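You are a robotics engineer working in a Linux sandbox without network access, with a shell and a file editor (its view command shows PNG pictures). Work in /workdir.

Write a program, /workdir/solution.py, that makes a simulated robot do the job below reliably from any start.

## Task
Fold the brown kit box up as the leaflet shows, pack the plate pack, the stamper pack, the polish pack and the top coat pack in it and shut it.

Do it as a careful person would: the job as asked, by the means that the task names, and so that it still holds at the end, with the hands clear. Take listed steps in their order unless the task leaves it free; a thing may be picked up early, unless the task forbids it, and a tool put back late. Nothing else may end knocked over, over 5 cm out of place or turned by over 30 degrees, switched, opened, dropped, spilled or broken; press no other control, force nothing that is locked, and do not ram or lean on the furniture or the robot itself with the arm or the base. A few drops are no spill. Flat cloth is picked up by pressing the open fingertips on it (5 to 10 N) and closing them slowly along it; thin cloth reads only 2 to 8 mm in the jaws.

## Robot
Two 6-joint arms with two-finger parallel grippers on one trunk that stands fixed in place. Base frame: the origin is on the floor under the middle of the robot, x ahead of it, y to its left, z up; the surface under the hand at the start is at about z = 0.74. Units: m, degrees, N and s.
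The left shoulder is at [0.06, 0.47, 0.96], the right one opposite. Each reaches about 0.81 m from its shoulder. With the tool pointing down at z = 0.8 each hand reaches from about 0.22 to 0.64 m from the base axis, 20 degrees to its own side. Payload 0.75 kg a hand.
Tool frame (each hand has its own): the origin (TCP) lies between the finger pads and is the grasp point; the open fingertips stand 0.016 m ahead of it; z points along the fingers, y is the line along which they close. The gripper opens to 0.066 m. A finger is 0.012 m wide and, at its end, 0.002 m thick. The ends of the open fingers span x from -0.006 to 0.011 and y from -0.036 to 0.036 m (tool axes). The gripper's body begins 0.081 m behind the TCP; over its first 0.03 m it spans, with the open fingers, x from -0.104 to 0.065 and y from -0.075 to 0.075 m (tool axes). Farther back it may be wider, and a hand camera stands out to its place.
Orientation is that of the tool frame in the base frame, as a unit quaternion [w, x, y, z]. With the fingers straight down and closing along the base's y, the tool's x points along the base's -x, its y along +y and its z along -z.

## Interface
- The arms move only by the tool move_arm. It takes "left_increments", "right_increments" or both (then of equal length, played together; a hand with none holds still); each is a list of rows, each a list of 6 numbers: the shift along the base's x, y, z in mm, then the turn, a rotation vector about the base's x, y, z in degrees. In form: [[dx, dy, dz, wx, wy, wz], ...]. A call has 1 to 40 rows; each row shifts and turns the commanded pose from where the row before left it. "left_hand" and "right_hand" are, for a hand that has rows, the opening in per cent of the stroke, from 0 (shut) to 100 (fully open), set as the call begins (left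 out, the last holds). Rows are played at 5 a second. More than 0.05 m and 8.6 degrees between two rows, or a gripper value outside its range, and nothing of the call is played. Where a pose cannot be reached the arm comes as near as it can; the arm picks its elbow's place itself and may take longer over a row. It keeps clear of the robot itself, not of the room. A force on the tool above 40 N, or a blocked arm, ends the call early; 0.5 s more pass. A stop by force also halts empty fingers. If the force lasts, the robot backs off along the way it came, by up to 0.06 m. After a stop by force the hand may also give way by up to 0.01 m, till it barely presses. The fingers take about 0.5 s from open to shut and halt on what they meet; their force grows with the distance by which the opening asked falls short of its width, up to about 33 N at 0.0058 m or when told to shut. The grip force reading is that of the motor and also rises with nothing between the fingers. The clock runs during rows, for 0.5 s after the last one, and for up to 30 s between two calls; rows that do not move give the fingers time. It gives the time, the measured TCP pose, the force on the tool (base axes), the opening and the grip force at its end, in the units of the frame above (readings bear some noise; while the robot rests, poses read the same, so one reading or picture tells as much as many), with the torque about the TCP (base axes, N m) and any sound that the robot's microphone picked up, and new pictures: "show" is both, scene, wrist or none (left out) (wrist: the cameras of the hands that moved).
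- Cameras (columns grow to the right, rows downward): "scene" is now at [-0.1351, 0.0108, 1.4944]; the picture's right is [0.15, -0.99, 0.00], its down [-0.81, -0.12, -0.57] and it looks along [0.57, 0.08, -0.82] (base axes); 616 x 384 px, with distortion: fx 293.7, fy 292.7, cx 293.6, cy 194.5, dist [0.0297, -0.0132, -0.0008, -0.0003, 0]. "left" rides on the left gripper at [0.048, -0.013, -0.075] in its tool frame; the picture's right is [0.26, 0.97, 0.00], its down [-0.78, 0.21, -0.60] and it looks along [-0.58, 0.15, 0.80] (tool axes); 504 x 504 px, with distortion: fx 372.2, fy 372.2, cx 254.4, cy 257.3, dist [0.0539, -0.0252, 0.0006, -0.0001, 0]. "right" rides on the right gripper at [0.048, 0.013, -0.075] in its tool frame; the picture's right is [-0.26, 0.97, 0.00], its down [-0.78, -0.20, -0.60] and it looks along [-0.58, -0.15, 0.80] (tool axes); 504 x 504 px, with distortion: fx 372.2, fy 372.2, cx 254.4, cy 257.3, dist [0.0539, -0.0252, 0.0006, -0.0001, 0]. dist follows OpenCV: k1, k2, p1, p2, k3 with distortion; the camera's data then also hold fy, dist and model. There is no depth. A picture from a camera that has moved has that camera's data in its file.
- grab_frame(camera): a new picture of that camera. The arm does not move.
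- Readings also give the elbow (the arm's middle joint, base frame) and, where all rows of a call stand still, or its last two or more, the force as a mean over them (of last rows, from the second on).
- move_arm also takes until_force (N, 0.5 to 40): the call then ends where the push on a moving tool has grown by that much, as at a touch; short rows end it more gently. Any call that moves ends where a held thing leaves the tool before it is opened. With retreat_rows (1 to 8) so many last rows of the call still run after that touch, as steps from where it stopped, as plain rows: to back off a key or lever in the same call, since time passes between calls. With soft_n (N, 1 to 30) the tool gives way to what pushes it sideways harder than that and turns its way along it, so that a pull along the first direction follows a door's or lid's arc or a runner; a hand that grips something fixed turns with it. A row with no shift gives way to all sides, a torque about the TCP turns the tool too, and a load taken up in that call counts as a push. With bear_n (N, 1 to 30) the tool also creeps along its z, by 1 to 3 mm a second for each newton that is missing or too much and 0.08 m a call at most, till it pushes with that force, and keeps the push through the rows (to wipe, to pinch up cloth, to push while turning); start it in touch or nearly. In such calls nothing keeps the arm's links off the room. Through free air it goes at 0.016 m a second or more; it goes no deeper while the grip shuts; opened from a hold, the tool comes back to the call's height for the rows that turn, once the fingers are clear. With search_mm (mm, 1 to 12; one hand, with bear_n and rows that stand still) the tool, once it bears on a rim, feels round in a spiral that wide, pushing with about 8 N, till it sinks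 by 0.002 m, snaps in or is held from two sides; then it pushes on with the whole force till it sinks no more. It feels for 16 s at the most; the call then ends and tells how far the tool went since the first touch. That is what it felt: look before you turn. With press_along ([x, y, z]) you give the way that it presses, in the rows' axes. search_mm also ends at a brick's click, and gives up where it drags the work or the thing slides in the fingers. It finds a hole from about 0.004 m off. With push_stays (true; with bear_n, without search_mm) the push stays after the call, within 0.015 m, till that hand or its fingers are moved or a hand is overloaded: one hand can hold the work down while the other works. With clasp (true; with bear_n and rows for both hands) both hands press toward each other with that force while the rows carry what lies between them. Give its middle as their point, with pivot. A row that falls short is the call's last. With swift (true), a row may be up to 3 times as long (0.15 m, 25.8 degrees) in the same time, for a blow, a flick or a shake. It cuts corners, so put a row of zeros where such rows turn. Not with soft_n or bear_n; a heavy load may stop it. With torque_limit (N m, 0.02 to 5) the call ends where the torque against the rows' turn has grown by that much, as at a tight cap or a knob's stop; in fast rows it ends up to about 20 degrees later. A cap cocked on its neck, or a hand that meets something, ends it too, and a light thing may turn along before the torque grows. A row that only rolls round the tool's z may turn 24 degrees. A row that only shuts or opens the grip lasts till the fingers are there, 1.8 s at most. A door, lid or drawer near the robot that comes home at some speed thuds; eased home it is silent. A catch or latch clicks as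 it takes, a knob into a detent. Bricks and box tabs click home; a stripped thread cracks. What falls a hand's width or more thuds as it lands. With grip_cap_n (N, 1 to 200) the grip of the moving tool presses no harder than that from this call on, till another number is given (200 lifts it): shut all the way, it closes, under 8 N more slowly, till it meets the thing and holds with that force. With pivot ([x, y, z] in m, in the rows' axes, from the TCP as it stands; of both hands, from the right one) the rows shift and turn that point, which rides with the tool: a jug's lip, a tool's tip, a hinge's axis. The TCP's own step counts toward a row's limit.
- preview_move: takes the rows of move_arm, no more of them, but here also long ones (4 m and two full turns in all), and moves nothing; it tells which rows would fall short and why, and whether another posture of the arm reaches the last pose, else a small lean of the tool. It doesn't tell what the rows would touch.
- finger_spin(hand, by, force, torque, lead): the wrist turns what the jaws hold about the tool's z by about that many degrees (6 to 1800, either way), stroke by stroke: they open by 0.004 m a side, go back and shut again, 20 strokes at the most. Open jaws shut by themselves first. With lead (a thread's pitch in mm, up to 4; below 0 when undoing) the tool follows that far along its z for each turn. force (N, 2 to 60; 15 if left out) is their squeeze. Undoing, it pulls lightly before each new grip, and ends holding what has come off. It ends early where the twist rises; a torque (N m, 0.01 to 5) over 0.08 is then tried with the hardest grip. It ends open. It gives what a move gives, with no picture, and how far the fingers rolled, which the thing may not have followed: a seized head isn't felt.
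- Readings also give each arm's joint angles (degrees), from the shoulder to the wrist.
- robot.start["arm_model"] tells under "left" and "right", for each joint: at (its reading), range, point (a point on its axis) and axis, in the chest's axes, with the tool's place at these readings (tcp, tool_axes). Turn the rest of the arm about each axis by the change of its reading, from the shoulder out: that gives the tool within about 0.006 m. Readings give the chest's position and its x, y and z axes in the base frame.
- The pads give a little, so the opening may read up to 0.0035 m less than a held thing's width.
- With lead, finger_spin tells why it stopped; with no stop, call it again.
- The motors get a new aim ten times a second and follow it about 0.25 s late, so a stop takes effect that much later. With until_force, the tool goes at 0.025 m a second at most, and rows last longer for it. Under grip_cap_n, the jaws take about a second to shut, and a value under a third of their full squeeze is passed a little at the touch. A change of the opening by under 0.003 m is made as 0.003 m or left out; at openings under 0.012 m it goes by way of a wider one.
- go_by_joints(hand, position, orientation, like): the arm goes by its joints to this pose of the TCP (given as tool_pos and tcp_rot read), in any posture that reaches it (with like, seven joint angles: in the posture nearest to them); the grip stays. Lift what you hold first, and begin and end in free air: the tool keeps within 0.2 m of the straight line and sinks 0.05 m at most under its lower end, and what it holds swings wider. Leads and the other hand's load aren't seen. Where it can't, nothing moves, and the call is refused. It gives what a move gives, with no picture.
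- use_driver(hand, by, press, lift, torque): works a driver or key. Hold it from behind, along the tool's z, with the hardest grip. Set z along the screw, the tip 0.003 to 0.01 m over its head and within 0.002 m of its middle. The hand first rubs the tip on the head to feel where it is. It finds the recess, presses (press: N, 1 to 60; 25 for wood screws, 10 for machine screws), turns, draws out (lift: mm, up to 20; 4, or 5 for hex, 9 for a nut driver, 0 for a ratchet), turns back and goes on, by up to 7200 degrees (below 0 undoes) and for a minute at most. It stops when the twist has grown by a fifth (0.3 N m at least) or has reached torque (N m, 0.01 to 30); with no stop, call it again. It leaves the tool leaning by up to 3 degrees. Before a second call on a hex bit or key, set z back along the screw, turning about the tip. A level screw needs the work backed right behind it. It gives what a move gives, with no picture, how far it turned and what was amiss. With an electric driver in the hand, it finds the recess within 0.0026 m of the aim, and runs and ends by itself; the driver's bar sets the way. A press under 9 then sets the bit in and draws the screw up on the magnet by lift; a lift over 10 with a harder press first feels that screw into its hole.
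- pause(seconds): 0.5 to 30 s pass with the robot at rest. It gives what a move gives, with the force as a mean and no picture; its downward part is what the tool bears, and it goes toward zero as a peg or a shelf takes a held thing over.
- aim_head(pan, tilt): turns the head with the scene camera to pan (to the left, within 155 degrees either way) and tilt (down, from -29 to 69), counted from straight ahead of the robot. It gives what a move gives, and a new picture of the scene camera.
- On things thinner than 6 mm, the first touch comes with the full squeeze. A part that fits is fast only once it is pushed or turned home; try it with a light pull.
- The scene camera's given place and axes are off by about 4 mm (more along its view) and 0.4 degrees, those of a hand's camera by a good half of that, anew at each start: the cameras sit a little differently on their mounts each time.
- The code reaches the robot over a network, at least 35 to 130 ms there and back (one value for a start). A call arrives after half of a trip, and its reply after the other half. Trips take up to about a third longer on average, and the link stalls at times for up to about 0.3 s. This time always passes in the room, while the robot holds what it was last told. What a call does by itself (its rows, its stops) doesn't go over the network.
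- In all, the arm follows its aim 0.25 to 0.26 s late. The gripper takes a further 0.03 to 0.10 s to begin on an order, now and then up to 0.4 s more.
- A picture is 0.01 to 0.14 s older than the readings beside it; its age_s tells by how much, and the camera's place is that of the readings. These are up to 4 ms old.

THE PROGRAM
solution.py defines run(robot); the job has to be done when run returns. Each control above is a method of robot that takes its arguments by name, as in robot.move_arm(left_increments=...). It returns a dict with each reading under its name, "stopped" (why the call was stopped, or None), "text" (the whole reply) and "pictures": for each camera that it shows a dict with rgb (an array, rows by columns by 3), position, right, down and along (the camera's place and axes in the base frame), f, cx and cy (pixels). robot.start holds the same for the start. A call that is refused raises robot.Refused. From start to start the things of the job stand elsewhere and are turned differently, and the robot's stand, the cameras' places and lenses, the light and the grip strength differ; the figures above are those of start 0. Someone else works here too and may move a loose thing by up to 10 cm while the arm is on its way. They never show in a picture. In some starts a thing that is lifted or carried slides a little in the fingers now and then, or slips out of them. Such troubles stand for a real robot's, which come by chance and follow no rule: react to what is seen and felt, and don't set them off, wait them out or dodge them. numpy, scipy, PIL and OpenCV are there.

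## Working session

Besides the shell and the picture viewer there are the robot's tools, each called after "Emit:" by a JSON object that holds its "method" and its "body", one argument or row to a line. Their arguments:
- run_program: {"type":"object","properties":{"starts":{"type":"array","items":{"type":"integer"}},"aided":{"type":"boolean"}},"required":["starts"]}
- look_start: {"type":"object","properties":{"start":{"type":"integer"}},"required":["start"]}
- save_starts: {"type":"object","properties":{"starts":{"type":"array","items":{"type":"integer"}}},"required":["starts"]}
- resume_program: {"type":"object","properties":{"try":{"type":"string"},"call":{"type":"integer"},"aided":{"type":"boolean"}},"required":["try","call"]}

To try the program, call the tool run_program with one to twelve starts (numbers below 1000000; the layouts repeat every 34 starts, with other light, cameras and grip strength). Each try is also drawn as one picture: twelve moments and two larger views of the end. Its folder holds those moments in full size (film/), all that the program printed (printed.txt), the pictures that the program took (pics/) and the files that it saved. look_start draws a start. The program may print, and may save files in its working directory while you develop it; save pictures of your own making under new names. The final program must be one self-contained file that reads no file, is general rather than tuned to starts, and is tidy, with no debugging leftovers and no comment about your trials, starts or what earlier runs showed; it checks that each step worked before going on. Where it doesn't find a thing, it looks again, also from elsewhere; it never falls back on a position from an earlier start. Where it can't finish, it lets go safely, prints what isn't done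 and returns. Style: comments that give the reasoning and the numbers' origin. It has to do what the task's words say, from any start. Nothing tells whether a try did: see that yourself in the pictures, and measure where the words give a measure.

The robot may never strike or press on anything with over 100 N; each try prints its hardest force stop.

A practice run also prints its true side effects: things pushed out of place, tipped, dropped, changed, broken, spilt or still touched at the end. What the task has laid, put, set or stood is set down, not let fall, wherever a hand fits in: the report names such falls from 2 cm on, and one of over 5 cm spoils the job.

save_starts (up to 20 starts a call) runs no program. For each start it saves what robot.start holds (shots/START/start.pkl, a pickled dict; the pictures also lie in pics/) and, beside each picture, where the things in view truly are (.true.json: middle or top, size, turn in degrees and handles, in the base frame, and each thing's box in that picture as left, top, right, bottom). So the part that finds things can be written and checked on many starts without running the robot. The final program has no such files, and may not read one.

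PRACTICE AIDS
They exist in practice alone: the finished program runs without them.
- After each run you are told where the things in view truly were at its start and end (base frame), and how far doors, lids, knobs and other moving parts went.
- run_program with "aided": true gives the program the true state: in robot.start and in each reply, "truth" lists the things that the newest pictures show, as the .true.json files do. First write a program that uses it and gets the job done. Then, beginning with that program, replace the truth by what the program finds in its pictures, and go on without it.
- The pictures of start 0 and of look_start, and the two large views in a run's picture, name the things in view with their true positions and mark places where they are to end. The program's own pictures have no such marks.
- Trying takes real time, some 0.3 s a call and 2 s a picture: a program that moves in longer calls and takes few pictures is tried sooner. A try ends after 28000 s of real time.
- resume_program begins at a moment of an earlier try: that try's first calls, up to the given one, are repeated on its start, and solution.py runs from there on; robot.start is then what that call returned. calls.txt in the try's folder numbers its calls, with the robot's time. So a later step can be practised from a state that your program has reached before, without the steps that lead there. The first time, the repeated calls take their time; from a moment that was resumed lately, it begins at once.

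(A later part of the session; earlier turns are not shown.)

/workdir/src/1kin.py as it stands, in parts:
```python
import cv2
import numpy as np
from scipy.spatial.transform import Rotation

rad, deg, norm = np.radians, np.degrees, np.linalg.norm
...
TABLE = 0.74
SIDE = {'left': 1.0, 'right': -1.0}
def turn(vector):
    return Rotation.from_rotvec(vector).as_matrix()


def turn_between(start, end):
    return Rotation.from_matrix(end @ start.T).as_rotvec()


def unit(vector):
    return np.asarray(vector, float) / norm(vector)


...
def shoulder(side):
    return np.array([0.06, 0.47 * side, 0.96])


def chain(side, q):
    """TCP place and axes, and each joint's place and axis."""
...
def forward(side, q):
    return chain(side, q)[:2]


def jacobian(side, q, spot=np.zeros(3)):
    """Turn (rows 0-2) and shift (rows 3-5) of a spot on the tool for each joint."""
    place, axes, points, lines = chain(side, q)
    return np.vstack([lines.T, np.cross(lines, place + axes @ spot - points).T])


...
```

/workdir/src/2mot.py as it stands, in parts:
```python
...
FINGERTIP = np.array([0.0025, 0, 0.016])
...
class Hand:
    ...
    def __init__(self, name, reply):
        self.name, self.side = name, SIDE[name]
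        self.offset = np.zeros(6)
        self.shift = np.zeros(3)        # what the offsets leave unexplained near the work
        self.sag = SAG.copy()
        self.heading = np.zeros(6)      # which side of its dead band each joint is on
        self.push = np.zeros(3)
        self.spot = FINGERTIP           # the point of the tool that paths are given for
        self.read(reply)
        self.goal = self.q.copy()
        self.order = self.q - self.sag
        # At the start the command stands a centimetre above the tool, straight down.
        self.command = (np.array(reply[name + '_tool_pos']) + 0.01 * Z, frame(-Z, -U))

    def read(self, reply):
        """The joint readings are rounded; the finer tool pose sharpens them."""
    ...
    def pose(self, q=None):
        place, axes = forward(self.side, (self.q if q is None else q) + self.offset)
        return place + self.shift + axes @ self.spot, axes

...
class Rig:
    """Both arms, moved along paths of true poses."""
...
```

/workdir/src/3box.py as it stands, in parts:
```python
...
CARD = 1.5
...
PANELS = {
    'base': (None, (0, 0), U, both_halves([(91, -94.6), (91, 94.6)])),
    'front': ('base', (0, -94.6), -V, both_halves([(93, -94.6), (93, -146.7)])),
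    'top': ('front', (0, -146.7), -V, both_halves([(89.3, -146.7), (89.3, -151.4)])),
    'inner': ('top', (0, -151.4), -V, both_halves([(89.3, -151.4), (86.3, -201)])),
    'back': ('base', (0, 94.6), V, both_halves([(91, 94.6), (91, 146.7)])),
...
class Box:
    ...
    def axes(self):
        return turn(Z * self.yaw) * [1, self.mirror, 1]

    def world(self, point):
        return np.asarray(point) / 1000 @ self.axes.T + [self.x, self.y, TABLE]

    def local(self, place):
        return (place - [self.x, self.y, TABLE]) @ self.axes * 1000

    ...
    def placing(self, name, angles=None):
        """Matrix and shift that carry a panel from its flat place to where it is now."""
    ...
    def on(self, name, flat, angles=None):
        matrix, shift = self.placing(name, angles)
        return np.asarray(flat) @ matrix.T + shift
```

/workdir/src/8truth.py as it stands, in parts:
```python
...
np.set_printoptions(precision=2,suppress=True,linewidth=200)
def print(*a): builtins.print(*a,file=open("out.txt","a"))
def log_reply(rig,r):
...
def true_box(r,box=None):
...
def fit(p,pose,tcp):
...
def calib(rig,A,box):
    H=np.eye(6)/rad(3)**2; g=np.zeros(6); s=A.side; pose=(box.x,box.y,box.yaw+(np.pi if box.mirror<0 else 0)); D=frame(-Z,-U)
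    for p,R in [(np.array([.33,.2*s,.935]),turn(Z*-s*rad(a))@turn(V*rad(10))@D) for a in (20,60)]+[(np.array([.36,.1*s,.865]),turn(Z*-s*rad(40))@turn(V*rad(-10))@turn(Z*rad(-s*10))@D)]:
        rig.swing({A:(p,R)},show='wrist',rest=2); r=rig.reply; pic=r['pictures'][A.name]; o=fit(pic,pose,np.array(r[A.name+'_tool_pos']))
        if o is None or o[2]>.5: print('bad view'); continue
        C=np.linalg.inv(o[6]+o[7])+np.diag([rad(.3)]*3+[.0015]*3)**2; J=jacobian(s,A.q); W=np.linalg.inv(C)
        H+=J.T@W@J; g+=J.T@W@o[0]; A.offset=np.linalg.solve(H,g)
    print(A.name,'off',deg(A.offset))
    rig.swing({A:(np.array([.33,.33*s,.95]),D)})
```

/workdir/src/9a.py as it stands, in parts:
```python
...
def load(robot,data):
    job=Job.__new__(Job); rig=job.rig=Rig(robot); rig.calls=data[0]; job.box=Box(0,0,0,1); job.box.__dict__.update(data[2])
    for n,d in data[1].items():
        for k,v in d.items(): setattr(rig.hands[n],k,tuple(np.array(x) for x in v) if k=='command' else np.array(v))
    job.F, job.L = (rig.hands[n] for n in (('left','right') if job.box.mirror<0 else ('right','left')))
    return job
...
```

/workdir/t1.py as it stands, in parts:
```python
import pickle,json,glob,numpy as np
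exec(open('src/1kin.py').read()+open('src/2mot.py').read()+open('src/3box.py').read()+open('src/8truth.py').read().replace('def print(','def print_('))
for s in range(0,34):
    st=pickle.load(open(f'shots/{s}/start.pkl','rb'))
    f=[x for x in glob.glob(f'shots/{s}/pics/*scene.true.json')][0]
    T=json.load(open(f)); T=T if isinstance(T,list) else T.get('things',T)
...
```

```bash
cd /workdir && cat > src/4see.py <<'EOF'
# ---------------------------------------------------------------- seeing
CARD_WARMTH = 0.41      # log(red / blue) of the card less that of the table, in any light


class View:
    """A picture, and the camera's place and axes as far as they are known."""

    def __init__(self, picture):
        self.place = np.array(picture['position'])
        self.axes = np.array([picture[key] for key in ('right', 'down', 'along')]).T
        self.focal, self.centre = np.array([picture['f'], picture['fy']]), np.array([picture['cx'], picture['cy']])
        self.lens = np.array(picture['dist'], float)
        self.rgb = cv2.GaussianBlur(picture['rgb'].astype(np.float32), (0, 0), 0.8) + 3
        self.level = self.rgb.mean(axis=2)
        self.warmth = np.log(self.rgb[..., 0] / self.rgb[..., 2])

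    def nudged(self, error, pivot):
        """The same picture from a camera turned about a pivot and shifted."""
        other, matrix = copy.copy(self), turn(error[:3])
        other.place, other.axes = pivot + matrix @ (self.place - pivot) + error[3:], matrix @ self.axes
        return other

    def project(self, places):
        seen = (places - self.place) @ self.axes
        x, y = np.moveaxis(np.clip(seen[..., :2] / np.maximum(seen[..., 2:], 0.005), -1.3, 1.3), -1, 0)
        k1, k2, p1, p2, _ = self.lens
        r2 = x * x + y * y
        scale = 1 + k1 * r2 + k2 * r2 * r2
        return self.centre + self.focal * np.stack([x * scale + 2 * p1 * x * y + p2 * (r2 + 2 * x * x),
                                                    y * scale + 2 * p2 * x * y + p1 * (r2 + 2 * y * y)], -1)

    def rays(self, pixels):
        flat = cv2.undistortPoints(((pixels - self.centre) / self.focal).reshape(-1, 1, 2), np.eye(3), self.lens)
        return np.c_[flat[:, 0], np.ones(len(flat))] @ self.axes.T

    def inside(self, pixels, margin=2):
        return np.all((pixels > margin) & (pixels < np.array(self.level.shape[::-1]) - 1 - margin), axis=-1)


def sample(image, pixels):
    return map_coordinates(image, [pixels[..., 1], pixels[..., 0]], order=1, mode='nearest')


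def rim_of(outline, step=4.0):
    """Points along a convex outline, each with its edge's direction and outward normal."""
    corners = np.c_[outline, np.zeros(len(outline))]
    rows = []
    for start, end in zip(corners, np.roll(corners, -1, axis=0)):
        count, along = int(norm(end - start) / step), unit(end - start)
        out = np.cross(along, Z) * np.sign(np.cross(along, Z) @ (start - corners.mean(axis=0)))
        rows += [(start + (end - start) * (k + 0.5) / count, along, out) for k in range(count)]
    return np.array(rows)


RIMS = {name: rim_of(panel[3]) for name, panel in PANELS.items()}
HULLS = {name: ConvexHull(panel[3]).equations for name, panel in PANELS.items()}


def meets(box, origin, rays, names=PANELS, margin=0.0):
    """For each ray, how many of its lengths off it first meets one of the panels."""
    origin, rays = box.local(origin), rays @ box.axes * 1000
    first = np.full(len(rays), np.inf)
    for name in names:
        matrix, shift = box.placing(name)
        start, way = (origin - shift) @ matrix, rays @ matrix
        far = (CARD / 2 - start[2]) / (way[:, 2] + 1e-12)
        flat = start[:2] + way[:, :2] * far[:, None]
        hit = (far > 0) & np.all(flat @ HULLS[name][:, :2].T + HULLS[name][:, 2] < margin, axis=1)
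        first = np.where(hit, np.minimum(first, far), first)
    return first


def silhouette(box, view, skip=()):
    """The rim points that stand against the table: {panel: flat points}, and their normals in the picture."""
    points, normals, beyond = {}, [], []
    for name in PANELS:
        matrix, shift = box.placing(name)
        rim = RIMS[name] @ matrix.T
        sight = rim[:, 0] + shift - box.local(view.place)
        across = np.cross(sight, rim[:, 1])
        across *= (np.sign(np.sum(across * rim[:, 2], axis=1)) / norm(across, axis=1))[:, None]
        # Of the card's two faces, the one whose edge lies farther out makes the outline.
        flat = RIMS[name][:, 0] + np.outer(across @ matrix[:, 2] > 0, Z * CARD)
        places = flat @ matrix.T + shift
        pixels = view.project(box.world(places))
        along = view.project(box.world(places + rim[:, 1])) - pixels
        normal = along[:, ::-1] * [1, -1] / (norm(along, axis=1)[:, None] + 1e-9)
        normal *= np.sign(np.sum(normal * (view.project(box.world(places + across)) - pixels), axis=1))[:, None]
        keep = view.inside(pixels) & (name not in skip)
        points[name] = flat[keep]
        normals.append(normal[keep])
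        beyond.append((places + across * norm(sight, axis=1)[:, None] * 4 / view.focal[0])[keep])
    free = np.isinf(meets(box, view.place, box.world(np.vstack(beyond)) - view.place, margin=1.5))
    parts = np.split(free, np.cumsum([len(part) for part in points.values()]))
    return {name: flat[part] for (name, flat), part in zip(points.items(), parts)}, np.vstack(normals)[free]


def card_edges(view, pixels, normals, reach):
    """How far along each normal card gives way to table, and whether it does."""
    steps = np.arange(-reach - 3, reach + 3.1, 0.5)
    lines = pixels[:, None] + steps[:, None] * normals[:, None]
    warmth, level = sample(view.warmth, lines), sample(view.level, lines)
    drop = warmth[:, :-8] - warmth[:, 8:]
    # The table is half as bright again as the card; the black arms are far darker than either.
    ratio = level[:, 8:] / level[:, :-8]
    slope = (warmth[:, 2:-6] - warmth[:, 6:-2]) * ((drop > 0.45 * CARD_WARMTH) & (ratio > 0.75) & (ratio < 3.2)
                                                   & view.inside(lines[:, 4:-4]))
    steps = steps[4:-4]
    best = np.argmax(slope * (1 - 0.4 * np.abs(steps) / reach), axis=1)
    near = slope * (np.abs(steps - steps[best][:, None]) < 1.6)
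    found = (near.max(axis=1, initial=0) > 0) & (np.abs(steps[best]) < reach)
    return (near ** 2 @ steps) / (np.sum(near ** 2, axis=1) + 1e-9), found


class Fit:
    """Lays the model's outline on a picture by moving the camera, the box and its creases.

    `camera` is the covariance of the camera's turn about the pivot and of its shift,
    `box_doubt` the deviation of x, y and yaw, `creases` that of named creases in degrees.
    """

    def __init__(self, view, box, pivot, camera, box_doubt=(0, 0, 0), creases=None, reach=20, skip=()):
        creases = creases or {}
        prior = block_diag(camera, np.diag(np.square([*box_doubt, *creases.values()])))
        root = np.linalg.cholesky(prior + 1e-14 * np.eye(len(prior)))

        def state(x):
            values, moved = root @ x, copy.deepcopy(box)
            moved.x, moved.y, moved.yaw = np.array([box.x, box.y, box.yaw]) + values[6:9]
            for name, change in zip(creases, values[9:]):
                moved.angle[name] += change
            return view.nudged(values[:6], pivot), moved

        def outline(x, points):
            seen, moved = state(x)
            return seen.project(moved.world(np.vstack([moved.on(name, flat) for name, flat in points.items()])))

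        x, weight = np.zeros(len(prior)), np.eye(len(prior))
        self.count, self.share = 0, 0.0
        for span in [r for r in (60, 60, 40, 40, 28, 20, 14, 9, 6) if r <= reach] + [4, 3, 3]:
            points, normals = silhouette(state(x)[1], state(x)[0], skip)
            pixels = outline(x, points)
            misses, found = card_edges(view, pixels, normals, span)
            if found.sum() < 8:
                self.count = 0
                break
            slope = np.stack([np.sum((outline(x + 1e-4 * step, points) - pixels) * normals, axis=1)[found] / 1e-4
                              if root[k, k] > 1e-6 else np.zeros(found.sum())
                              for k, step in enumerate(np.eye(len(x)))], axis=1)
            change, noise = np.zeros(len(x)), max(0.7, span / 6)
            for _ in range(8):
                left = misses[found] - slope @ change
                # Neighbouring points share their errors, so six count as one.
                trust = 1 / (noise ** 2 + left ** 2) / 6
                weight = slope.T @ (slope * trust[:, None]) + np.eye(len(x))
                change = np.linalg.solve(weight, slope.T @ (trust * misses[found]) - x)
            x = x + change
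            self.count, self.share = int(np.sum(np.abs(left) < 1.5)), np.sum(np.abs(left) < 1.5) / len(found)
        self.view, self.box = state(x)
        self.error, self.strain = (root @ x)[:6], norm(x)
        self.doubt = root @ np.linalg.inv(weight) @ root.T


EOF
sed -i 's/^import cv2$/import copy\n\nimport cv2/; s/^from scipy.spatial.transform import Rotation/from scipy.linalg import block_diag\nfrom scipy.ndimage import map_coordinates\nfrom scipy.spatial import ConvexHull\nfrom scipy.spatial.transform import Rotation/' src/1kin.py
cat > lib.py <<'EOF'
import pickle,json,glob,time,sys,os
exec(''.join(open('/workdir/src/'+f).read() for f in ('1kin.py','2mot.py','3box.py','4see.py')))
np.set_printoptions(precision=1,suppress=True,linewidth=200)
def draw(view,box,scale=1):
    im=cv2.resize(np.clip(view.rgb[...,::-1],0,255).astype(np.uint8),None,fx=scale,fy=scale); pts,n=silhouette(box,view)
    px=view.project(box.world(np.vstack([box.on(k,f) for k,f in pts.items()]))); d,ok=card_edges(view,px,n,3)
    for p,o in zip(px,ok): cv2.circle(im,tuple(((p+.5)*scale).astype(int)),1,(0,255,0) if o else (0,0,255),-1)
    return im
def sheet(ims,cols,f='v/a.png',size=None):
    if size: ims=[cv2.resize(i,size,interpolation=cv2.INTER_AREA) for i in ims]
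    ims=ims+[ims[0]*0]*(-len(ims)%cols); cv2.imwrite('/workdir/'+f,np.vstack([np.hstack(ims[i:i+cols]) for i in range(0,len(ims),cols)]))
EOF
cat > t2.py <<'EOF'
from lib import *
out={}
for run in sys.argv[1:]:
  D=pickle.load(open(f'runs/{run}/data.pkl','rb')); ims=[]
  for d in D:
    s=SIDE[d['hand']]; P,R=forward(s,d['q']); P1,R1=forward(s,d['q']+d['offset']); tip=P1+R1@FINGERTIP
    if d['kind']!='air': print('      ',d['kind'],round((tip[2]-.74)*1000,1)); continue
    p=dict(d['pic']); p['rgb']=cv2.imdecode(p['rgb'],1); v=View(p); box=Box(*d['box'])
    v=v.nudged(np.r_[turn_between(R,R1),P1-P],P); t=time.time()
    f=Fit(v,box,tip,np.diag([rad(1.5)]*3+[.006]*3)**2,reach=40); sd=np.sqrt(np.diag(f.doubt))
    d['err'],d['cov'],d['count']=f.error,f.doubt[:6,:6],f.count; d['pic']=None
    print(d['hand'][0],deg(d['q']).round(),f.count,round(f.share,2),deg(f.error[:3]),f.error[3:]*1000,'sd',deg(sd[:3]).max().round(1),sd[3:6]*1000,round(time.time()-t,2))
    ims.append(draw(f.view,f.box))
  pickle.dump(D,open(f'runs/{run}/fit.pkl','wb'))
sheet(ims[::3],4,size=(336,336))
EOF
python3 t2.py 021_start16
```

```text
l [ 25.  22. 104.  -8.  43. -40.] 84 0.79 [1.1 0.  0.6] [ 3.1  3.3 -3.9] sd 1.1 [1.2 0.8 2.9] 0.19
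l [ 53.  27.  90.  -4.  68. -47.] 114 0.46 [-0.2 -0.5 -0.5] [ 1.4 -1.6 -5.2] sd 0.2 [1.1 1.2 1.4] 0.22
       touch 7.2
       press 7.1
l [24. 39. 72. 14. 73. 32.] 69 0.84 [ 0.1  0.  -0.4] [ 0.8  3.4 -5.7] sd 1.2 [1.9 2.2 1.8] 0.16
l [ 43.  41.  66. -13.  63. 128.] 99 0.82 [-0.5 -0.3 -0.1] [ 1.8  1.6 -3.2] sd 0.9 [1.2 2.1 3.3] 0.15
       touch 8.1
       press 8.3
l [ 39.  20. 106.  -9.  70. -87.] 62 0.53 [ 0.6 -1.5  0.6] [ 0.1 -1.4 -6.1] sd 1.2 [1.7 1.4 2.5] 0.19
l [ 22.  56.  46.  15.  95. -18.] 59 0.72 [ 0.3  0.3 -0.1] [-5.4  9.2 -8.4] sd 1.4 [1.9 1.5 1.1] 0.14
       touch 10.6
       press 10.7
l [ 19.  39.  79.   9.  72. -78.] 186 0.85 [-0.1 -0.5 -0.2] [-0.8  9.1 -7.2] sd 0.2 [0.3 0.4 0.9] 0.16
l [43. 24. 92. -4. 61. 48.] 58 0.59 [-0.2 -0.2 -0.3] [ 1.5 -1.7 -3.4] sd 0.8 [2.9 3.6 1.8] 0.15
       touch 7.7
       press 7.7
l [ 55.  49.  55.   4. 103. -10.] 31 0.38 [ 0.8  0.1 -0.3] [-1.4  0.9 -4.4] sd 1.1 [2.4 2.3 3.1] 0.14
l [48. 39. 71.  5. 77. 19.] 64 0.64 [0.1 0.2 0.1] [-1.1  1.2 -2.1] sd 1.1 [4.6 4.4 4.6] 0.14
       touch 8.2
       press 8.2
l [  19.   18.  104.   11.   45. -105.] 237 0.79 [-0.  -1.  -0.2] [ 4.7  6.6 -5.2] sd 0.2 [0.5 0.3 1. ] 0.18
l [ 49.  49.  56. -21. 100. -15.] 86 0.9 [-0.   0.5  0.6] [-4.1  4.  -4.8] sd 0.9 [1.9 2.4 2.5] 0.14
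       touch 10.2
       press 10.3
l [52. 51. 58.  7. 58. 50.] 64 0.63 [ 0.1  0.2 -0.2] [-4.7  2.8 -1. ] sd 1.1 [2.2 2.1 4. ] 0.14
l [ 48.  16. 108.  -4.  40.   1.] 99 0.73 [ 0.1 -0.6 -0.3] [-0.2  0.7 -0.5] sd 1.0 [4.4 4.1 4.2] 0.15
       touch 9.1
       press 8.8
l [ 57.  38.  76. -16.  60.  41.] 51 0.5 [0.2 0.5 0.1] [-1.3  0.7 -2.3] sd 1.2 [4.9 3.8 4.4] 0.15
l [52. 49. 55. -1. 82. 43.] 57 0.59 [-0.1  0.8 -0. ] [-1.3  1.5 -4.9] sd 1.2 [3.3 3.9 3.5] 0.15
       touch 8.3
       press 8.3
l [10. 36. 87. 26. 71. 13.] 60 0.83 [ 0.2 -0.1 -0.7] [ 1.4  5.3 -3.9] sd 1.2 [1.7 1.1 2.3] 0.14
l [ 46.  37.  81. -14.  97. -57.] 67 0.61 [ 1.3 -0.1  0.4] [-2.3 -0.6 -7.9] sd 1.0 [2.1 1.7 1.2] 0.15
       touch 10.7
       press 10.5
r [  41.   30.   91.   -0.   32. -115.] 102 0.42 [-0.3 -0.5 -1.5] [ 3.3  3.3 -3.3] sd 0.2 [0.5 0.5 1.3] 0.17
r [50. 38. 82. 25. 74. 64.] 20 0.2 [0.3 0.1 0.5] [1.9 3.  2.9] sd 1.3 [1.5 1.1 2.2] 0.15
       touch -1.8
       press -2.4
r [  32.   36.   70.   12.   84. -131.] 65 0.31 [ 0.6 -1.   0.8] [-2.7 -0.5  2.5] sd 0.3 [1.3 0.9 0.7] 0.16
r [ 56.  39.  67.  25.  66. -46.] 69 0.48 [-0.   0.4  0.9] [ 0.6  3.2 -0.3] sd 0.6 [3.  3.8 3.9] 0.15
       touch -0.8
       press -1.2
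r [43. 34. 84. -7. 75. 20.] 64 0.82 [-0.7  0.5 -0.3] [ 5.6 -4.4 -3.7] sd 0.9 [1.9 2.  1.1] 0.18
r [51. 49. 47. -0. 90. 97.] 82 0.59 [-1.1 -0.1 -1.1] [-1.  -0.7  1.1] sd 0.5 [2.2 1.1 1.9] 0.15
       touch -3.5
       press -3.6
r [  55.   14.  114.  -17.   34. -107.] 25 0.23 [ 0.3 -1.  -0.7] [ 8.6  0.7 -1.5] sd 1.2 [3.5 3.5 4.7] 0.14
r [ 26.  36.  77.  14.  60. 111.] 56 0.76 [-0.3 -0.2  0.8] [-2.8 -2.5 -3.6] sd 1.2 [1.1 1.6 3.1] 0.14
       touch -5.2
       press -5.5
r [  60.   25.   96.   10.   42. -135.] 14 0.15 [ 0.2 -0.5 -0.1] [ 3.7  1.2 -1. ] sd 1.3 [2.8 2.4 4.1] 0.14
r [48. 44. 55. -2. 81. 31.] 79 0.81 [-0.8  0.3 -1. ] [-1.9  0.   5.4] sd 1.1 [2.7 2.1 2.8] 0.14
       touch -3.3
       press -3.5
r [  42.   21.  101.   -0.   60. -126.] 38 0.28 [ 0.3 -0.3 -0.2] [7.6 0.2 2.7] sd 1.1 [2.5 2.5 2.6] 0.15
r [ 40.  42.  75.  32.  76. 136.] 52 0.45 [ 0.2  1.  -0.1] [2.6 2.8 2.5] sd 0.7 [2.5 1.7 1.6] 0.14
       touch -2.6
       press -4.7
r [50. 46. 62.  4. 67. -2.] 94 0.85 [-1.1 -0.4 -0.4] [1.1 2.5 1.2] sd 1.0 [1.5 1.1 2.8] 0.14
r [44. 21. 97. -1. 67. 71.] 70 0.71 [ 0.5  0.1 -0.3] [-0.5 -3.2  0.9] sd 0.8 [2.5 1.7 1.4] 0.14
       touch -2.6
       press -2.6
r [  55.   47.   51.    5.   85. -132.] 26 0.25 [-0.2 -0.2  0. ] [ 0.6 -1.6 -0.4] sd 1.2 [4.1 3.3 4.8] 0.14
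r [  46.   29.   91.   14.   69. -128.] 21 0.2 [ 0.1 -0.4 -0.8] [3.3 4.2 0.8] sd 1.2 [3.4 3.  4.1] 0.14
       touch -1.8
       press -2.0
r [ 56.  40.  76. -11.  49.  -7.] 126 0.93 [-1.2 -0.2 -1.2] [6.5 1.6 0.1] sd 0.4 [1.5 1.1 1.8] 0.15
r [43. 26. 87.  8. 69. 26.] 71 0.67 [ 0.3 -0.1 -0.2] [-1.   1.1  1.1] sd 1.1 [3.2 3.4 4.5] 0.14
       touch -2.7
       press -2.8
```

View /workdir/v/a.png

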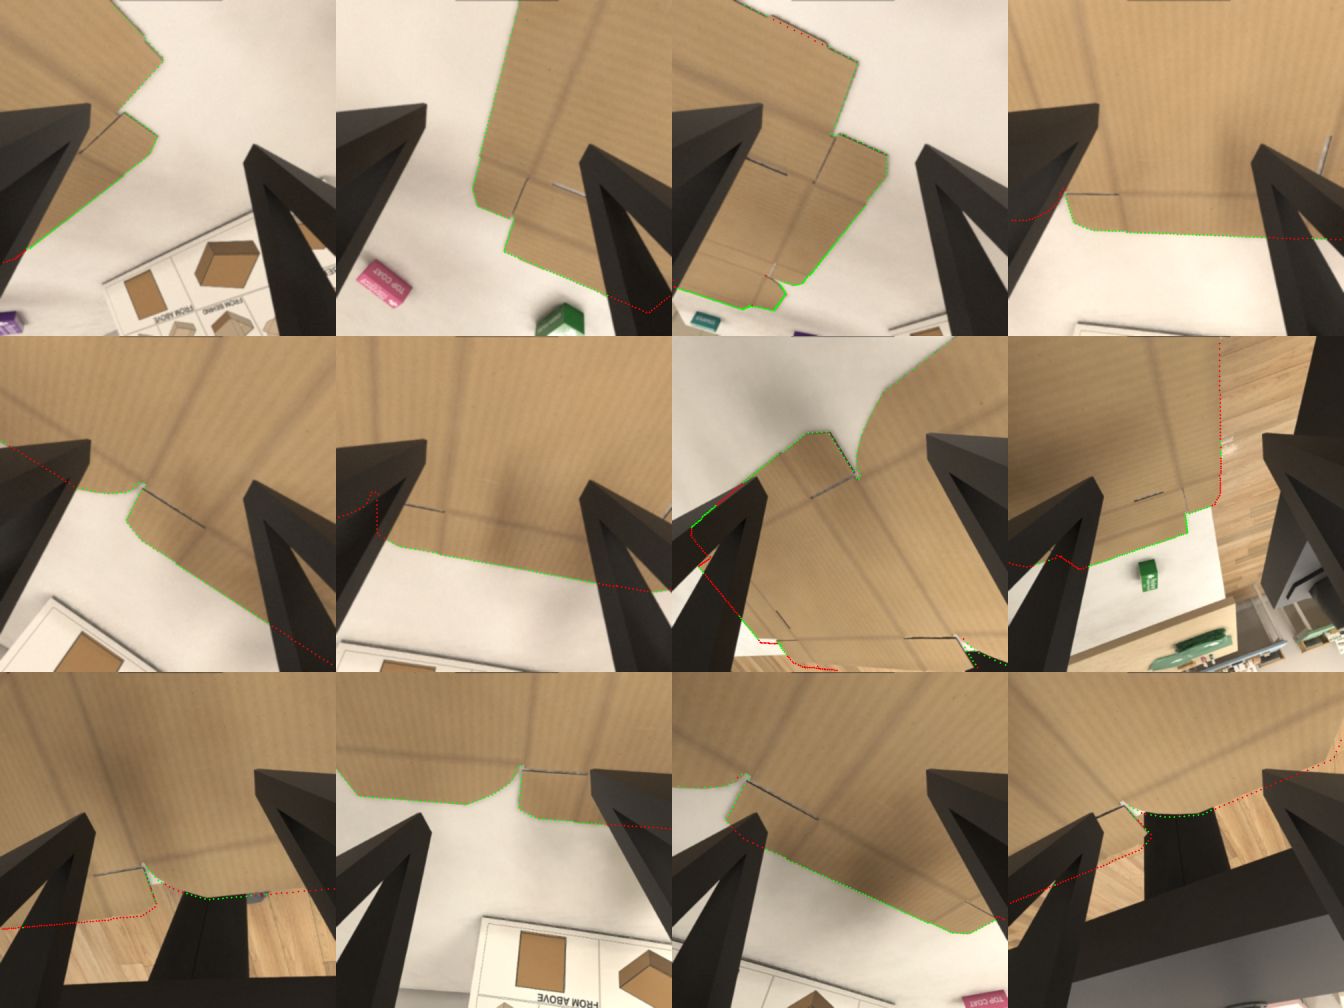

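```bash
cd /workdir && python3 t2.py 021_start15 >/dev/null; cat > t3.py <<'EOF'
from lib import *
from scipy.optimize import least_squares
def grav(s,q):
    P,R,pts,ax=chain(s,q); el,wr=pts[2],pts[3]
    ms=[(0.8,(pts[0]+el)/2,2),(0.8,(el+wr)/2,3),(0.9,wr+R[:,2]*.08,6)]
    return np.array([sum(ax[j]@np.cross(c-pts[j],-9.81*m*Z) for m,c,n in ms if j<n) for j in range(6)])
for run in ('021_start16','021_start15'):
  D=pickle.load(open(f'runs/{run}/fit.pkl','rb'))
  for h in SIDE:
    s=SIDE[h]; A=[d for d in D if d['hand']==h and d['kind']=='air' and d['count']>30]; T=[d for d in D if d['hand']==h and d['kind']=='touch']
    W0=np.linalg.inv(np.diag([rad(1.5)]*3+[.006]*3)**2)
    for d in A:
        P1,R1=forward(s,d['q']+d['offset']); d['tip']=P1+R1@FINGERTIP; d['R1']=R1
        W=np.linalg.inv(d['cov'])-W0+1e-3*W0; m=np.linalg.solve(W,np.linalg.solve(d['cov'],d['err']))
        C=np.linalg.inv(W)+np.diag([rad(.15)]*3+[.0007]*3)**2; d['m']=m; d['L']=np.linalg.cholesky(np.linalg.inv(C)).T; d['g']=grav(s,d['q'])
    for d in T: d['g']=grav(s,d['q'])
    for name,sig in (('off',[0,0,0,0]),('off+cam',[1,0,0,0]),('off+cam+flex',[1,1,0,0]),('off+cam+base',[1,0,1,0]),('all',[1,1,1,0]),('off+cam+gain',[1,0,0,1])):
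        S=np.r_[[rad(4)]*6,np.r_[[rad(.25)]*3,[.0025]*3]*sig[0],np.array([0,.005,.005,.02,.02,0])*sig[1],[.005*sig[2]]*3,[.03*sig[3]]*6]
        def tool(x,d):
            P,R=forward(s,d['q']+x[:6]+x[12:18]*d['g']+x[21:27]*(d['q']-rad([40,35,75,0,70,0]))); return P+x[18:21]+R@FINGERTIP,R
        def res(y,split=False):
            x=y*S; r=[]
            for d in A:
                P,R=tool(x,d); P=P+R@x[9:12]; R=R@turn(x[6:9]); r.append(d['L']@(np.r_[turn_between(d['R1'],R),P-d['tip']]-d['m']))
            t=[]
            for d in T:
                P,R=tool(x,d); t.append((P[2]-.005*abs(R[2,0])-.001*abs(R[2,1])-.741)*1000)
            if split: return np.array(r),np.array(t)
            return np.r_[np.ravel(r),np.array(t)/.7,y]
        o=least_squares(res,np.zeros(27),loss='soft_l1'); r,t=res(o.x,True); x=o.x*S
        print(run[-2:],h[0],name.ljust(13),'rms %.2f'%np.sqrt((r**2).mean()),'touch %.1f'%np.sqrt((t**2).mean()),deg(x[:6]),'cam',x[9:12]*1000,'flex',x[13:17]*1000,'base',x[18:21]*1000,x[21:]*100 if sig[3] else '')
EOF
python3 t3.py
```

```text
16 l off           rms 2.82 touch 0.6 [-0.5 -2.1  4.1  4.5 -6.4  3.7] cam [0. 0. 0.] flex [0. 0. 0. 0.] base [0. 0. 0.] 
16 l off+cam       rms 2.47 touch 0.5 [-0.5 -1.9  3.7  4.4 -6.2  3.8] cam [ 3.6 -0.4 -0.3] flex [0. 0. 0. 0.] base [0. 0. 0.] 
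16 l off+cam+flex  rms 1.96 touch 1.2 [-0.6 -2.4  3.2  4.4 -5.8  4. ] cam [ 4.  -1.1  0.2] flex [  1.3   0.4  52.6 -18.7] base [0. 0. 0.] 
16 l off+cam+base  rms 0.92 touch 0.3 [-1.4 -0.3 -0.3  4.2 -4.1  3.4] cam [ 1.8 -1.2  2.8] flex [0. 0. 0. 0.] base [-16.7   2.3  -3.2] 
16 l all           rms 0.91 touch 0.3 [-1.4 -0.7 -0.5  4.2 -4.1  3.4] cam [ 1.9 -1.3  2.5] flex [ 0.2  2.2  7.4 -5.1] base [-15.7   1.7  -4.7] 
16 l off+cam+gain  rms 1.75 touch 1.3 [-0.5 -1.9  3.7  4.2 -6.   4. ] cam [ 3.4 -1.5 -0.2] flex [-0. -0.  0. -0.] base [ 0.  0. -0.] [ 0.7 -0.7 -1.4 -2.2  0.7  0. ]
16 r off           rms 2.62 touch 2.0 [ 0.8  0.7 -0.3 -2.3  0.   4. ] cam [0. 0. 0.] flex [0. 0. 0. 0.] base [0. 0. 0.] 
16 r off+cam       rms 1.98 touch 1.1 [ 1.   0.5 -0.3 -2.6 -0.1  4.5] cam [-1.1 -0.   3.5] flex [0. 0. 0. 0.] base [0. 0. 0.] 
16 r off+cam+flex  rms 1.96 touch 1.1 [ 1.   0.4  0.3 -2.6 -0.   4.5] cam [-1.1 -0.   4. ] flex [ 0.3 -3.1 -0.8  9.7] base [0. 0. 0.] 
16 r off+cam+base  rms 1.81 touch 1.2 [ 0.4  0.5 -1.  -2.8  0.5  4. ] cam [-1. -0.  4.] flex [-0. -0. -0. -0.] base [-6.6  2.7 -3.1] 
16 r all           rms 1.79 touch 1.1 [ 0.4 -0.8 -0.4 -2.8  0.7  4. ] cam [-1.2  0.1  4.1] flex [ 1.6 -1.3 -3.2  6.6] base [-5.8  3.3 -6.7] 
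16 r off+cam+gain  rms 2.01 touch 1.1 [ 0.9  0.6 -0.5 -2.5  0.2  4.2] cam [-0.7  0.1  4.2] flex [ 0.  0.  0. -0.] base [-0.  0. -0.] [-0.1  0.6  0.6 -0.2  0.2  0.4]
15 l off           rms 1.13 touch 1.1 [-0.2  0.2 -0.4 -0.   0.9 -2. ] cam [0. 0. 0.] flex [0. 0. 0. 0.] base [0. 0. 0.] 
15 l off+cam       rms 1.03 touch 0.9 [-0.2  0.3 -0.5 -0.   1.  -1.9] cam [-0.2 -0.8 -0.7] flex [0. 0. 0. 0.] base [0. 0. 0.] 
15 l off+cam+flex  rms 0.94 touch 0.9 [-0.2  0.1  0.6 -0.   1.  -1.9] cam [-0.1 -0.5 -0. ] flex [ 0.4 -5.4 -2.4 13. ] base [0. 0. 0.] 
15 l off+cam+base  rms 0.88 touch 0.9 [ 0.1 -0.1  0.1  0.   0.8 -1.7] cam [ 0.  -0.8 -1.3] flex [ 0. -0.  0. -0.] base [ 3.4  0.4 -0.8] 
15 l all           rms 0.86 touch 0.9 [ 0.1 -0.2  0.9  0.   0.8 -1.7] cam [ 0.  -0.6 -0.7] flex [ 0.5 -4.4  1.2  7.6] base [3.1 0.5 0.1] 
15 l off+cam+gain  rms 0.92 touch 0.9 [-0.2  0.3 -0.6 -0.   1.1 -1.9] cam [ 0.1 -0.4 -0.1] flex [-0. -0.  0. -0.] base [ 0.  0. -0.] [-0.2  0.6  0.6  0.1 -0.2 -0.1]
15 r off           rms 2.05 touch 1.0 [ 0.4 -0.6  1.3  0.2 -2.6  0.5] cam [0. 0. 0.] flex [0. 0. 0. 0.] base [0. 0. 0.] 
15 r off+cam       rms 1.88 touch 0.8 [ 0.6 -0.7  1.5 -0.  -2.8  0.7] cam [-0.2 -0.6  0.9] flex [0. 0. 0. 0.] base [0. 0. 0.] 
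15 r off+cam+flex  rms 1.85 touch 0.7 [ 0.7 -0.8  1.8 -0.1 -3.   0.9] cam [-0.4 -0.6  0.7] flex [  0.   -0.7  -0.8 -29.3] base [0. 0. 0.] 
15 r off+cam+base  rms 1.52 touch 0.9 [-0.1 -0.7  0.3 -0.4 -2.   0.3] cam [-0.8 -0.2  1.2] flex [-0. -0.  0.  0.] base [-9.   1.1 -5.2] 
15 r all           rms 1.43 touch 0.7 [-0.1 -3.4  1.3 -0.3 -1.7  0.3] cam [-1.3  0.   0.6] flex [  3.   -0.1  -4.  -15.5] base [ -7.    3.1 -12.9] 
15 r off+cam+gain  rms 1.81 touch 0.7 [ 0.7 -0.8  1.6 -0.1 -2.8  1. ] cam [-0.4 -0.7  1. ] flex [-0.  0. -0. -0.] base [ 0.  0. -0.] [ 0.1  0.7  0.8 -0.2  1.9  0.5]
```

```bash
cd /workdir && python3 - <<'EOF'
s=open('t3.py').read()
a=s.index("    for name,sig in"); 
s=s[:a].replace("d['count']>30","d['count']>45")+'''    for name,sig in (('base',[1,0,0,0]),('tcp',[0,1,0,0]),('base+tcp',[1,1,0,0]),('base+rot',[1,0,1,0]),('base+tool',[1,0,0,1])):
        S=np.r_[[rad(4)]*6,[rad(.25)]*3,[.0025]*3,[.02*sig[0]]*3,[rad(4)*sig[1]]*6,[rad(3)*sig[2]]*3,[.015*sig[3]]*3]
        def tool(x,d):
            P,R=forward(s,d['q']+x[:6]); R=forward(s,d['q']+x[:6]+x[15:21])[1]; B=turn(x[21:24]); P=shoulder(s)+B@(P-shoulder(s)); R=B@R
            return P+x[12:15]+R@(FINGERTIP+x[24:27]),R
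        def res(y,split=False):
            x=y*S; r=[]
            for d in A:
                P,R=tool(x,d); P=P+R@x[9:12]; R=R@turn(x[6:9]); r.append(d['L']@(np.r_[turn_between(d['R1'],R),P-d['tip']]-d['m']))
            t=[]
            for d in T:
                P,R=tool(x,d); t.append((P[2]-.005*abs(R[2,0])-.001*abs(R[2,1])-.741)*1000)
            if split: return np.array(r),np.array(t)
            return np.r_[np.ravel(r),np.array(t)/.7,y]
        o=least_squares(res,np.zeros(27),loss='soft_l1'); r,t=res(o.x,True); x=o.x*S
        print(run[-2:],h[0],name.ljust(9),'cost %.0f'%o.cost,'touch %.1f'%np.sqrt((t**2).mean()),deg(x[:6]),'cam',x[9:12]*1000,'base',x[12:15]*1000,deg(x[15:21]) if sig[1] else '',deg(x[21:24]) if sig[2] else '',x[24:]*1000 if sig[3] else '')
        if name=='base':
            for q in (rad([24,0,92,0,89,24]),rad([40,35,75,0,70,40])): print('       err at tcp',(tool(x,dict(q=q))[0]-forward(s,q)[0]-tool(x,dict(q=q))[1]@FINGERTIP)*1000)
'''
open('t3.py','w').write(s)
EOF
python3 t3.py
```

```text
16 l base      cost 32 touch 0.4 [-1.4 -0.3 -0.4  4.2 -4.1  3.4] cam [ 1.7 -1.2  2.9] base [-17.1   2.2  -3.5]   
       err at tcp [-5.3 -8.9  1.5]
       err at tcp [-4.3 -9.   2.4]
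16 l tcp       cost 113 touch 0.7 [-0.5 -1.8  3.5  4.4 -5.7  1.5] cam [ 3.4 -0.  -0.3] base [-0. -0.  0.] [-1.1 -1.  -1.  -0.1  1.3  1.5]  
16 l base+tcp  cost 31 touch 0.4 [-1.5 -0.2 -0.3  4.3 -4.1  1.7] cam [ 1.8 -1.1  2.9] base [-16.7   2.1  -2.2] [-0.  -0.2 -0.2 -0.2  0.2  1.7]  
16 l base+rot  cost 32 touch 0.4 [-0.9 -0.  -0.5  4.2 -4.1  3.4] cam [ 1.6 -1.2  2.9] base [-17.4   2.7  -3.4]  [-0.2 -0.2  0.5] 
16 l base+tool cost 32 touch 0.3 [-1.4 -0.3 -0.4  4.2 -4.1  3.4] cam [ 1.  -1.3  2.9] base [-17.1   2.1  -3.5]   [ 0.8  0.  -0.4]
16 r base      cost 63 touch 1.2 [ 0.3  0.5 -1.  -2.8  0.5  3.8] cam [-1.3 -0.2  4. ] base [-7.6  3.6 -3.1]   
       err at tcp [-1.9 -2.5 -1. ]
       err at tcp [-1.2  0.3 -2.5]
16 r tcp       cost 65 touch 1.1 [ 1.1  0.4  0.  -2.4 -0.3  1.7] cam [-1.3  0.   3.6] base [ 0. -0.  0.] [-1.3 -0.6 -0.6 -0.5  1.2  1.7]  
16 r base+tcp  cost 62 touch 1.2 [ 0.4  0.6 -0.8 -2.8  0.6  1.8] cam [-1.3 -0.1  3.9] base [-5.9  4.  -1.6] [-0.4 -0.3 -0.3 -0.   0.2  1.8]  
16 r base+rot  cost 59 touch 0.7 [ 0.2 -0.  -0.6 -2.1  0.5  3.6] cam [-1.6 -0.2  4.3] base [-6.4  3.7 -5.6]  [-0.5 -0.5  0.1] 
16 r base+tool cost 62 touch 1.0 [ 0.3  0.5 -1.1 -2.8  0.6  3.8] cam [-3.  -1.2  4.3] base [-8.   3.8 -4.8]   [ 1.8  0.9 -1.3]
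15 l base      cost 32 touch 0.9 [ 0.1 -0.1  0.2  0.   0.8 -1.7] cam [ 0.  -0.8 -1.4] base [ 3.5  0.4 -0.9]   
       err at tcp [ 0.   1.4 -1. ]
       err at tcp [ 0.3  2.1 -0.8]
15 l tcp       cost 36 touch 0.7 [-0.4  0.2 -0.3  0.6  0.7 -0.9] cam [ 0.2 -0.6 -0.5] base [-0. -0.  0.] [ 0.3 -0.1 -0.1 -0.8  0.4 -0.9]  
15 l base+tcp  cost 29 touch 0.7 [-0.1 -0.   0.2  0.6  0.7 -0.9] cam [ 0.2 -0.6 -1.1] base [ 3.7  0.3 -0. ] [ 0.  -0.1 -0.1 -0.7  0.2 -0.9]  
15 l base+rot  cost 28 touch 0.4 [ 0.  -0.3  0.3  0.1  0.7 -1.8] cam [ 0.4 -0.6 -0.8] base [ 2.9 -0.9 -0.1]  [ 0.4 -0.  -0. ] 
15 l base+tool cost 31 touch 0.7 [ 0.1 -0.   0.2 -0.   0.7 -1.7] cam [-0.2  1.4 -1.4] base [3.5 0.4 0.2]   [ 0.2 -2.2  0.3]
15 r base      cost 62 touch 0.9 [ 0.  -0.7  0.4 -0.3 -1.9  0.4] cam [-0.4  0.1  1.1] base [-8.2  1.1 -5.3]   
       err at tcp [-3.8  1.8 -2.6]
       err at tcp [-3.   4.2 -0.5]
15 r tcp       cost 67 touch 0.8 [ 0.8 -0.4  1.  -0.3 -1.7  0.2] cam [-0.2 -0.1  0.7] base [0. 0. 0.] [-0.8 -0.7 -0.7  0.   0.1  0.2]  
15 r base+tcp  cost 59 touch 0.9 [ 0.  -0.5  0.4 -0.5 -1.4  0.3] cam [-0.7  0.2  0.9] base [-7.1  2.8 -3.7] [ 0.2 -0.4 -0.4  0.2 -0.3  0.3]  
15 r base+rot  cost 59 touch 0.8 [ 0.   0.6  0.1 -0.2 -1.9  0.3] cam [-0.8 -0.2  1. ] base [-9.2 -0.2 -5.1]  [ 0.7 -0.9  0. ] 
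15 r base+tool cost 58 touch 0.6 [ 0.  -0.9  0.7 -0.3 -2.2  0.4] cam [-3.6 -0.3  0.7] base [-7.5  1.5 -0.7]   [3.3 0.5 4.3]
```

```bash
cd /workdir
python3 - <<'EOF'
s=open('src/4see.py').read()
s=s.replace('''    steps = np.arange(-reach - 3, reach + 3.1, 0.5)
    lines = pixels[:, None] + steps[:, None] * normals[:, None]
    warmth, level = sample(view.warmth, lines), sample(view.level, lines)
    drop = warmth[:, :-8] - warmth[:, 8:]
    # The table is half as bright again as the card; the black arms are far darker than either.
    ratio = level[:, 8:] / level[:, :-8]
    slope = (warmth[:, 2:-6] - warmth[:, 6:-2]) * ((drop > 0.45 * CARD_WARMTH) & (ratio > 0.75) & (ratio < 3.2)
                                                   & view.inside(lines[:, 4:-4]))
    steps = steps[4:-4]
''','''    steps = np.arange(-reach - 4, reach + 4.1, 0.5)
    lines = pixels[:, None] + steps[:, None] * normals[:, None]
    warmth, level = sample(view.warmth, lines), sample(view.level, lines)
    drop = warmth[:, 2:-10] - warmth[:, 10:-2]
    # The table is half as bright again as the card; the black arms are far darker than either.
    ratio = level[:, 12:] / level[:, :-12]
    slope = (warmth[:, 4:-8] - warmth[:, 8:-4]) * ((drop > 0.45 * CARD_WARMTH) & (ratio > 0.8) & (ratio < 3.2)
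                                                   & view.inside(lines[:, 6:-6]))
    steps = steps[6:-6]
''')
s=s.replace('''    `camera` is the covariance of the camera's turn about the pivot and of its shift,
    `box_doubt` the deviation of x, y and yaw, `creases` that of named creases in degrees.
    """

    def __init__(self, view, box, pivot, camera, box_doubt=(0, 0, 0), creases=None, reach=20, skip=()):
        creases = creases or {}
        prior = block_diag(camera, np.diag(np.square([*box_doubt, *creases.values()])))
        root = np.linalg.cholesky(prior + 1e-14 * np.eye(len(prior)))
''','''    `doubt` is the covariance of the camera's turn and shift and of the box's x, y and yaw;
    `creases` gives the deviation in degrees of those creases that may have moved.
    """

    def __init__(self, view, box, doubt, creases, reach, skip=()):
        prior = block_diag(doubt, np.diag(np.square(list(creases.values()), dtype=float)))
        root = np.linalg.cholesky(prior)
''').replace("view.nudged(values[:6], pivot), moved","view.nudged(values[:6], view.place), moved")
s=s.replace('''                              if root[k, k] > 1e-6 else np.zeros(found.sum())
                              for k, step in enumerate(np.eye(len(x)))], axis=1)''','''                              for step in np.eye(len(x))], axis=1)''')
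s=s.replace('''        self.error, self.strain = (root @ x)[:6], norm(x)
        self.doubt = root @ np.linalg.inv(weight) @ root.T
''','''        self.change, self.strain = (root @ x)[:9], norm(x)
        self.doubt = (root @ np.linalg.inv(weight) @ root.T)[:9, :9]
''')
s+='''class Survey:
    """Where the box, the cameras and the arms truly are, with one covariance for all.

    The state holds the box's x, y and yaw, the scene camera's turn and shift, and for each
    arm its joint offsets, the shift of its base and that of its camera on the mount.
    """
    BOX, SCENE, ARM = slice(0, 3), slice(3, 9), {'left': slice(9, 21), 'right': slice(21, 33)}

    def __init__(self, rig, box):
        self.rig, self.box = rig, box
        self.scene = np.zeros(6)
        arm = np.r_[rad([0.8, 0.8, 0.8, 3, 3, 3]), [0.012] * 3, 0.0015, 0.0015, 0.003]
        self.doubt = np.diag(np.r_[0.01, 0.01, 0.05, [rad(0.3)] * 3, [0.003] * 3, arm, arm] ** 2)

    def loosen(self, shift, yaw):
        """The box may have moved by so many mm and degrees."""
        self.doubt[self.BOX, self.BOX] += np.diag([shift / 1000, shift / 1000, rad(yaw)]) ** 2

    def view(self, camera, picture):
        """The picture from the camera's true place, and how that place hangs on the state."""
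        view, slope = View(picture), np.zeros((9, len(self.doubt)))
        slope[6:, self.BOX] = np.eye(3)
        if camera == 'scene':
            slope[:6, self.SCENE] = np.eye(6)
            return view.nudged(self.scene, view.place), slope
        hand = self.rig.hands[camera]
        (read, read_axes), (place, axes) = forward(hand.side, hand.q), forward(hand.side, hand.q + hand.offset)
        slope[:6, self.ARM[camera]] = np.c_[jacobian(hand.side, hand.q + hand.offset, (view.place - read) @ read_axes),
                                            np.vstack([np.zeros((3, 6)), np.c_[np.eye(3), axes]])]
        error = np.r_[turn_between(read_axes, axes), place + hand.shift + axes @ hand.mount - read]
        return view.nudged(error, read), slope

    def learn(self, slope, prior, change, posterior):
        gain = self.doubt @ slope.T @ np.linalg.inv(prior)
        self.doubt = self.doubt + gain @ (posterior - prior) @ gain.T
        step = gain @ change
        self.box.x, self.box.y, self.box.yaw = np.array([self.box.x, self.box.y, self.box.yaw]) + step[self.BOX]
        self.scene = self.scene + step[self.SCENE]
        for name, hand in self.rig.hands.items():
            offset, shift, mount = np.split(step[self.ARM[name]], [6, 9])
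            hand.offset, hand.shift, hand.mount = hand.offset + offset, hand.shift + shift, hand.mount + mount

    def see(self, camera, picture, creases=None, reach=14, skip=()):
        """Refine the state from a picture; None if the box isn't where it was expected."""
        view, slope = self.view(camera, picture)
        own = [rad(0.03)] * 3 + [0.0003] * 3 if camera == 'scene' else [rad(0.25)] * 3 + [0.0008] * 3
        prior = slope @ self.doubt @ slope.T + np.diag(np.r_[own, 1e-5, 1e-5, 1e-5] ** 2)
        folded = {name: 2.0 for name, angle in self.box.angle.items() if angle > 2 and name not in skip}
        fit = Fit(view, self.box, prior, {**folded, **(creases or {})}, reach, skip)
        log_fit(self, camera, fit)
        if fit.count < 30 or fit.strain > 7:
            return None
        self.learn(slope, prior, fit.change, fit.doubt)
        self.box.angle = fit.box.angle
        return fit

    def touched(self, hand, height):
        """The fingertip rests on something so many mm above the table."""
        place, axes = hand.pose()
        slope = np.zeros((1, len(self.doubt)))
        slope[0, self.ARM[hand.name]] = np.r_[jacobian(hand.side, hand.q + hand.offset, hand.spot)[5], Z, 0, 0, 0]
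        miss = TABLE + height / 1000 + 0.005 * abs(axes[2, 0]) - place[2]
        prior = slope @ self.doubt @ slope.T
        share = prior / (prior + 0.001 ** 2)
        self.learn(slope, prior, share[0] * miss, prior * (1 - share))


def table_grid(step):
    """Places on the table's plane, in rows along x and columns along y."""
    x, y = np.meshgrid(np.arange(0.1, 0.85, step), np.arange(-0.75, 0.75, step), indexing='ij')
    return np.stack([x, y, np.full_like(x, TABLE)], axis=-1)


def table_colour(view):
    """The table fills most of the scene picture's middle, and is its brightest part."""
    colours = view.rgb[tuple(np.clip(view.project(table_grid(0.01)[25:45, 20:130]), 0, [615, 383]).astype(int).T[::-1])]
    colours = colours.reshape(-1, 3)
    level = colours.sum(axis=1)
    return np.median(colours[level > np.percentile(level, 60)], axis=0)


def cardness(view, white):
    """+1 on card, -1 on the table, 0 on what hides them."""
    tint = np.log(view.rgb / white)
    warmth, green = tint[..., 0] - tint[..., 2], tint[..., 1] - (tint[..., 0] + tint[..., 2]) / 2
    lit = view.level > 0.3 * white.mean()
    card = lit & (np.abs(warmth - 1.1 * CARD_WARMTH) < 0.22) & (np.abs(green) < 0.12)
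    table = (view.level > 0.5 * white.mean()) & (np.abs(warmth) < 0.18) & (np.abs(green) < 0.08)
    return card.astype(np.float32) - table


def search(view, white, box, yaws):
    """Where the box, folded as it is, best matches the scene picture: score, x, y, yaw."""
    step, half = 0.004, 100
    grid = table_grid(step)
    pixels = view.project(grid)
    seen = np.pad(sample(cardness(view, white), pixels) * view.inside(pixels), half)
    best = (-np.inf,)
    for yaw in yaws:
        trial, shape = copy.copy(box), np.zeros((2 * half + 1,) * 2, np.float32)
        trial.yaw = yaw
        for name, panel in PANELS.items():
            sight = trial.world(trial.on(name, np.c_[panel[3], np.zeros(len(panel[3]))])) - view.place
            shadow = view.place + sight * (TABLE - view.place[2]) / sight[:, 2:]
            cv2.fillPoly(shape, [np.round((shadow[:, 1::-1] - [box.y, box.x]) / step + half).astype(np.int32)], 1)
        # Card inside the outline and table in a band round it both count for a match.
        shape -= 2 * (cv2.dilate(shape, np.ones((9, 9))) - shape)
        score = cv2.matchTemplate(seen, shape, cv2.TM_CCORR) / np.abs(shape).sum()
        at = np.unravel_index(score.argmax(), score.shape)
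        best = max(best, (score[at], *grid[at][:2], yaw))
    return best


'''
open('src/4see.py','w').write(s)
s=open('src/2mot.py').read()
s=s.replace("        self.shift = np.zeros(3)        # what the offsets leave unexplained near the work\n","        self.shift = np.zeros(3)        # of the arm's base\n        self.mount = np.zeros(3)        # of its camera, in tool axes\n")
open('src/2mot.py','w').write(s)
EOF
cat > t4.py <<'EOF'
from lib import *
import lib
lib.log_fit=lambda *a:0
exec(open('src/8truth.py').read().split('def proj')[0].replace('def print(','def print_('))
ims=[]
for s in range(36):
    st=pickle.load(open(f'shots/{s}/start.pkl','rb')); T=json.load(open(glob.glob(f'shots/{s}/pics/*scene.true.json')[0])); tb=true_box({'truth':T})
    v=View(st['pictures']['scene']); w=table_colour(v); t=time.time()
    sc,x,y,yaw=search(v,w,Box(.4,0,0,1),rad(np.arange(0,360,4))); m=1 if np.cos(yaw)>0 else -1
    box=Box(x,y,(yaw+np.pi/2)%np.pi-np.pi/2,m)
    class R: start=st
    S=Survey(Rig(R),box); f=S.see('scene',st['pictures']['scene'],reach=6)
    print(s,round(sc,2),m==tb.mirror,f and (f.count,round(f.strain,1)),np.array([box.x-tb.x,box.y-tb.y])*1000,round(deg(box.yaw-tb.yaw),1),round(time.time()-t,1),end=' | ' if s%2==0 else '\n')
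    if s%9==1: ims+=[draw(f.view,f.box),cv2.cvtColor((cardness(v,w)*127+128).astype(np.uint8),cv2.COLOR_GRAY2BGR)]
sheet(ims,2)
EOF
python3 t4.py
```

```text
Traceback (most recent call last):
  File "/workdir/t4.py", line 7, in <module>
    st=pickle.load(open(f'shots/{s}/start.pkl','rb')); T=json.load(open(glob.glob(f'shots/{s}/pics/*scene.true.json')[0])); tb=true_box({'truth':T})
                                                                                                                               ~~~~~~~~^^^^^^^^^^^^^
  File "<string>", line 13, in true_box
  File "<string>", line 8, in truth
TypeError: string indices must be integers, not 'str'
```

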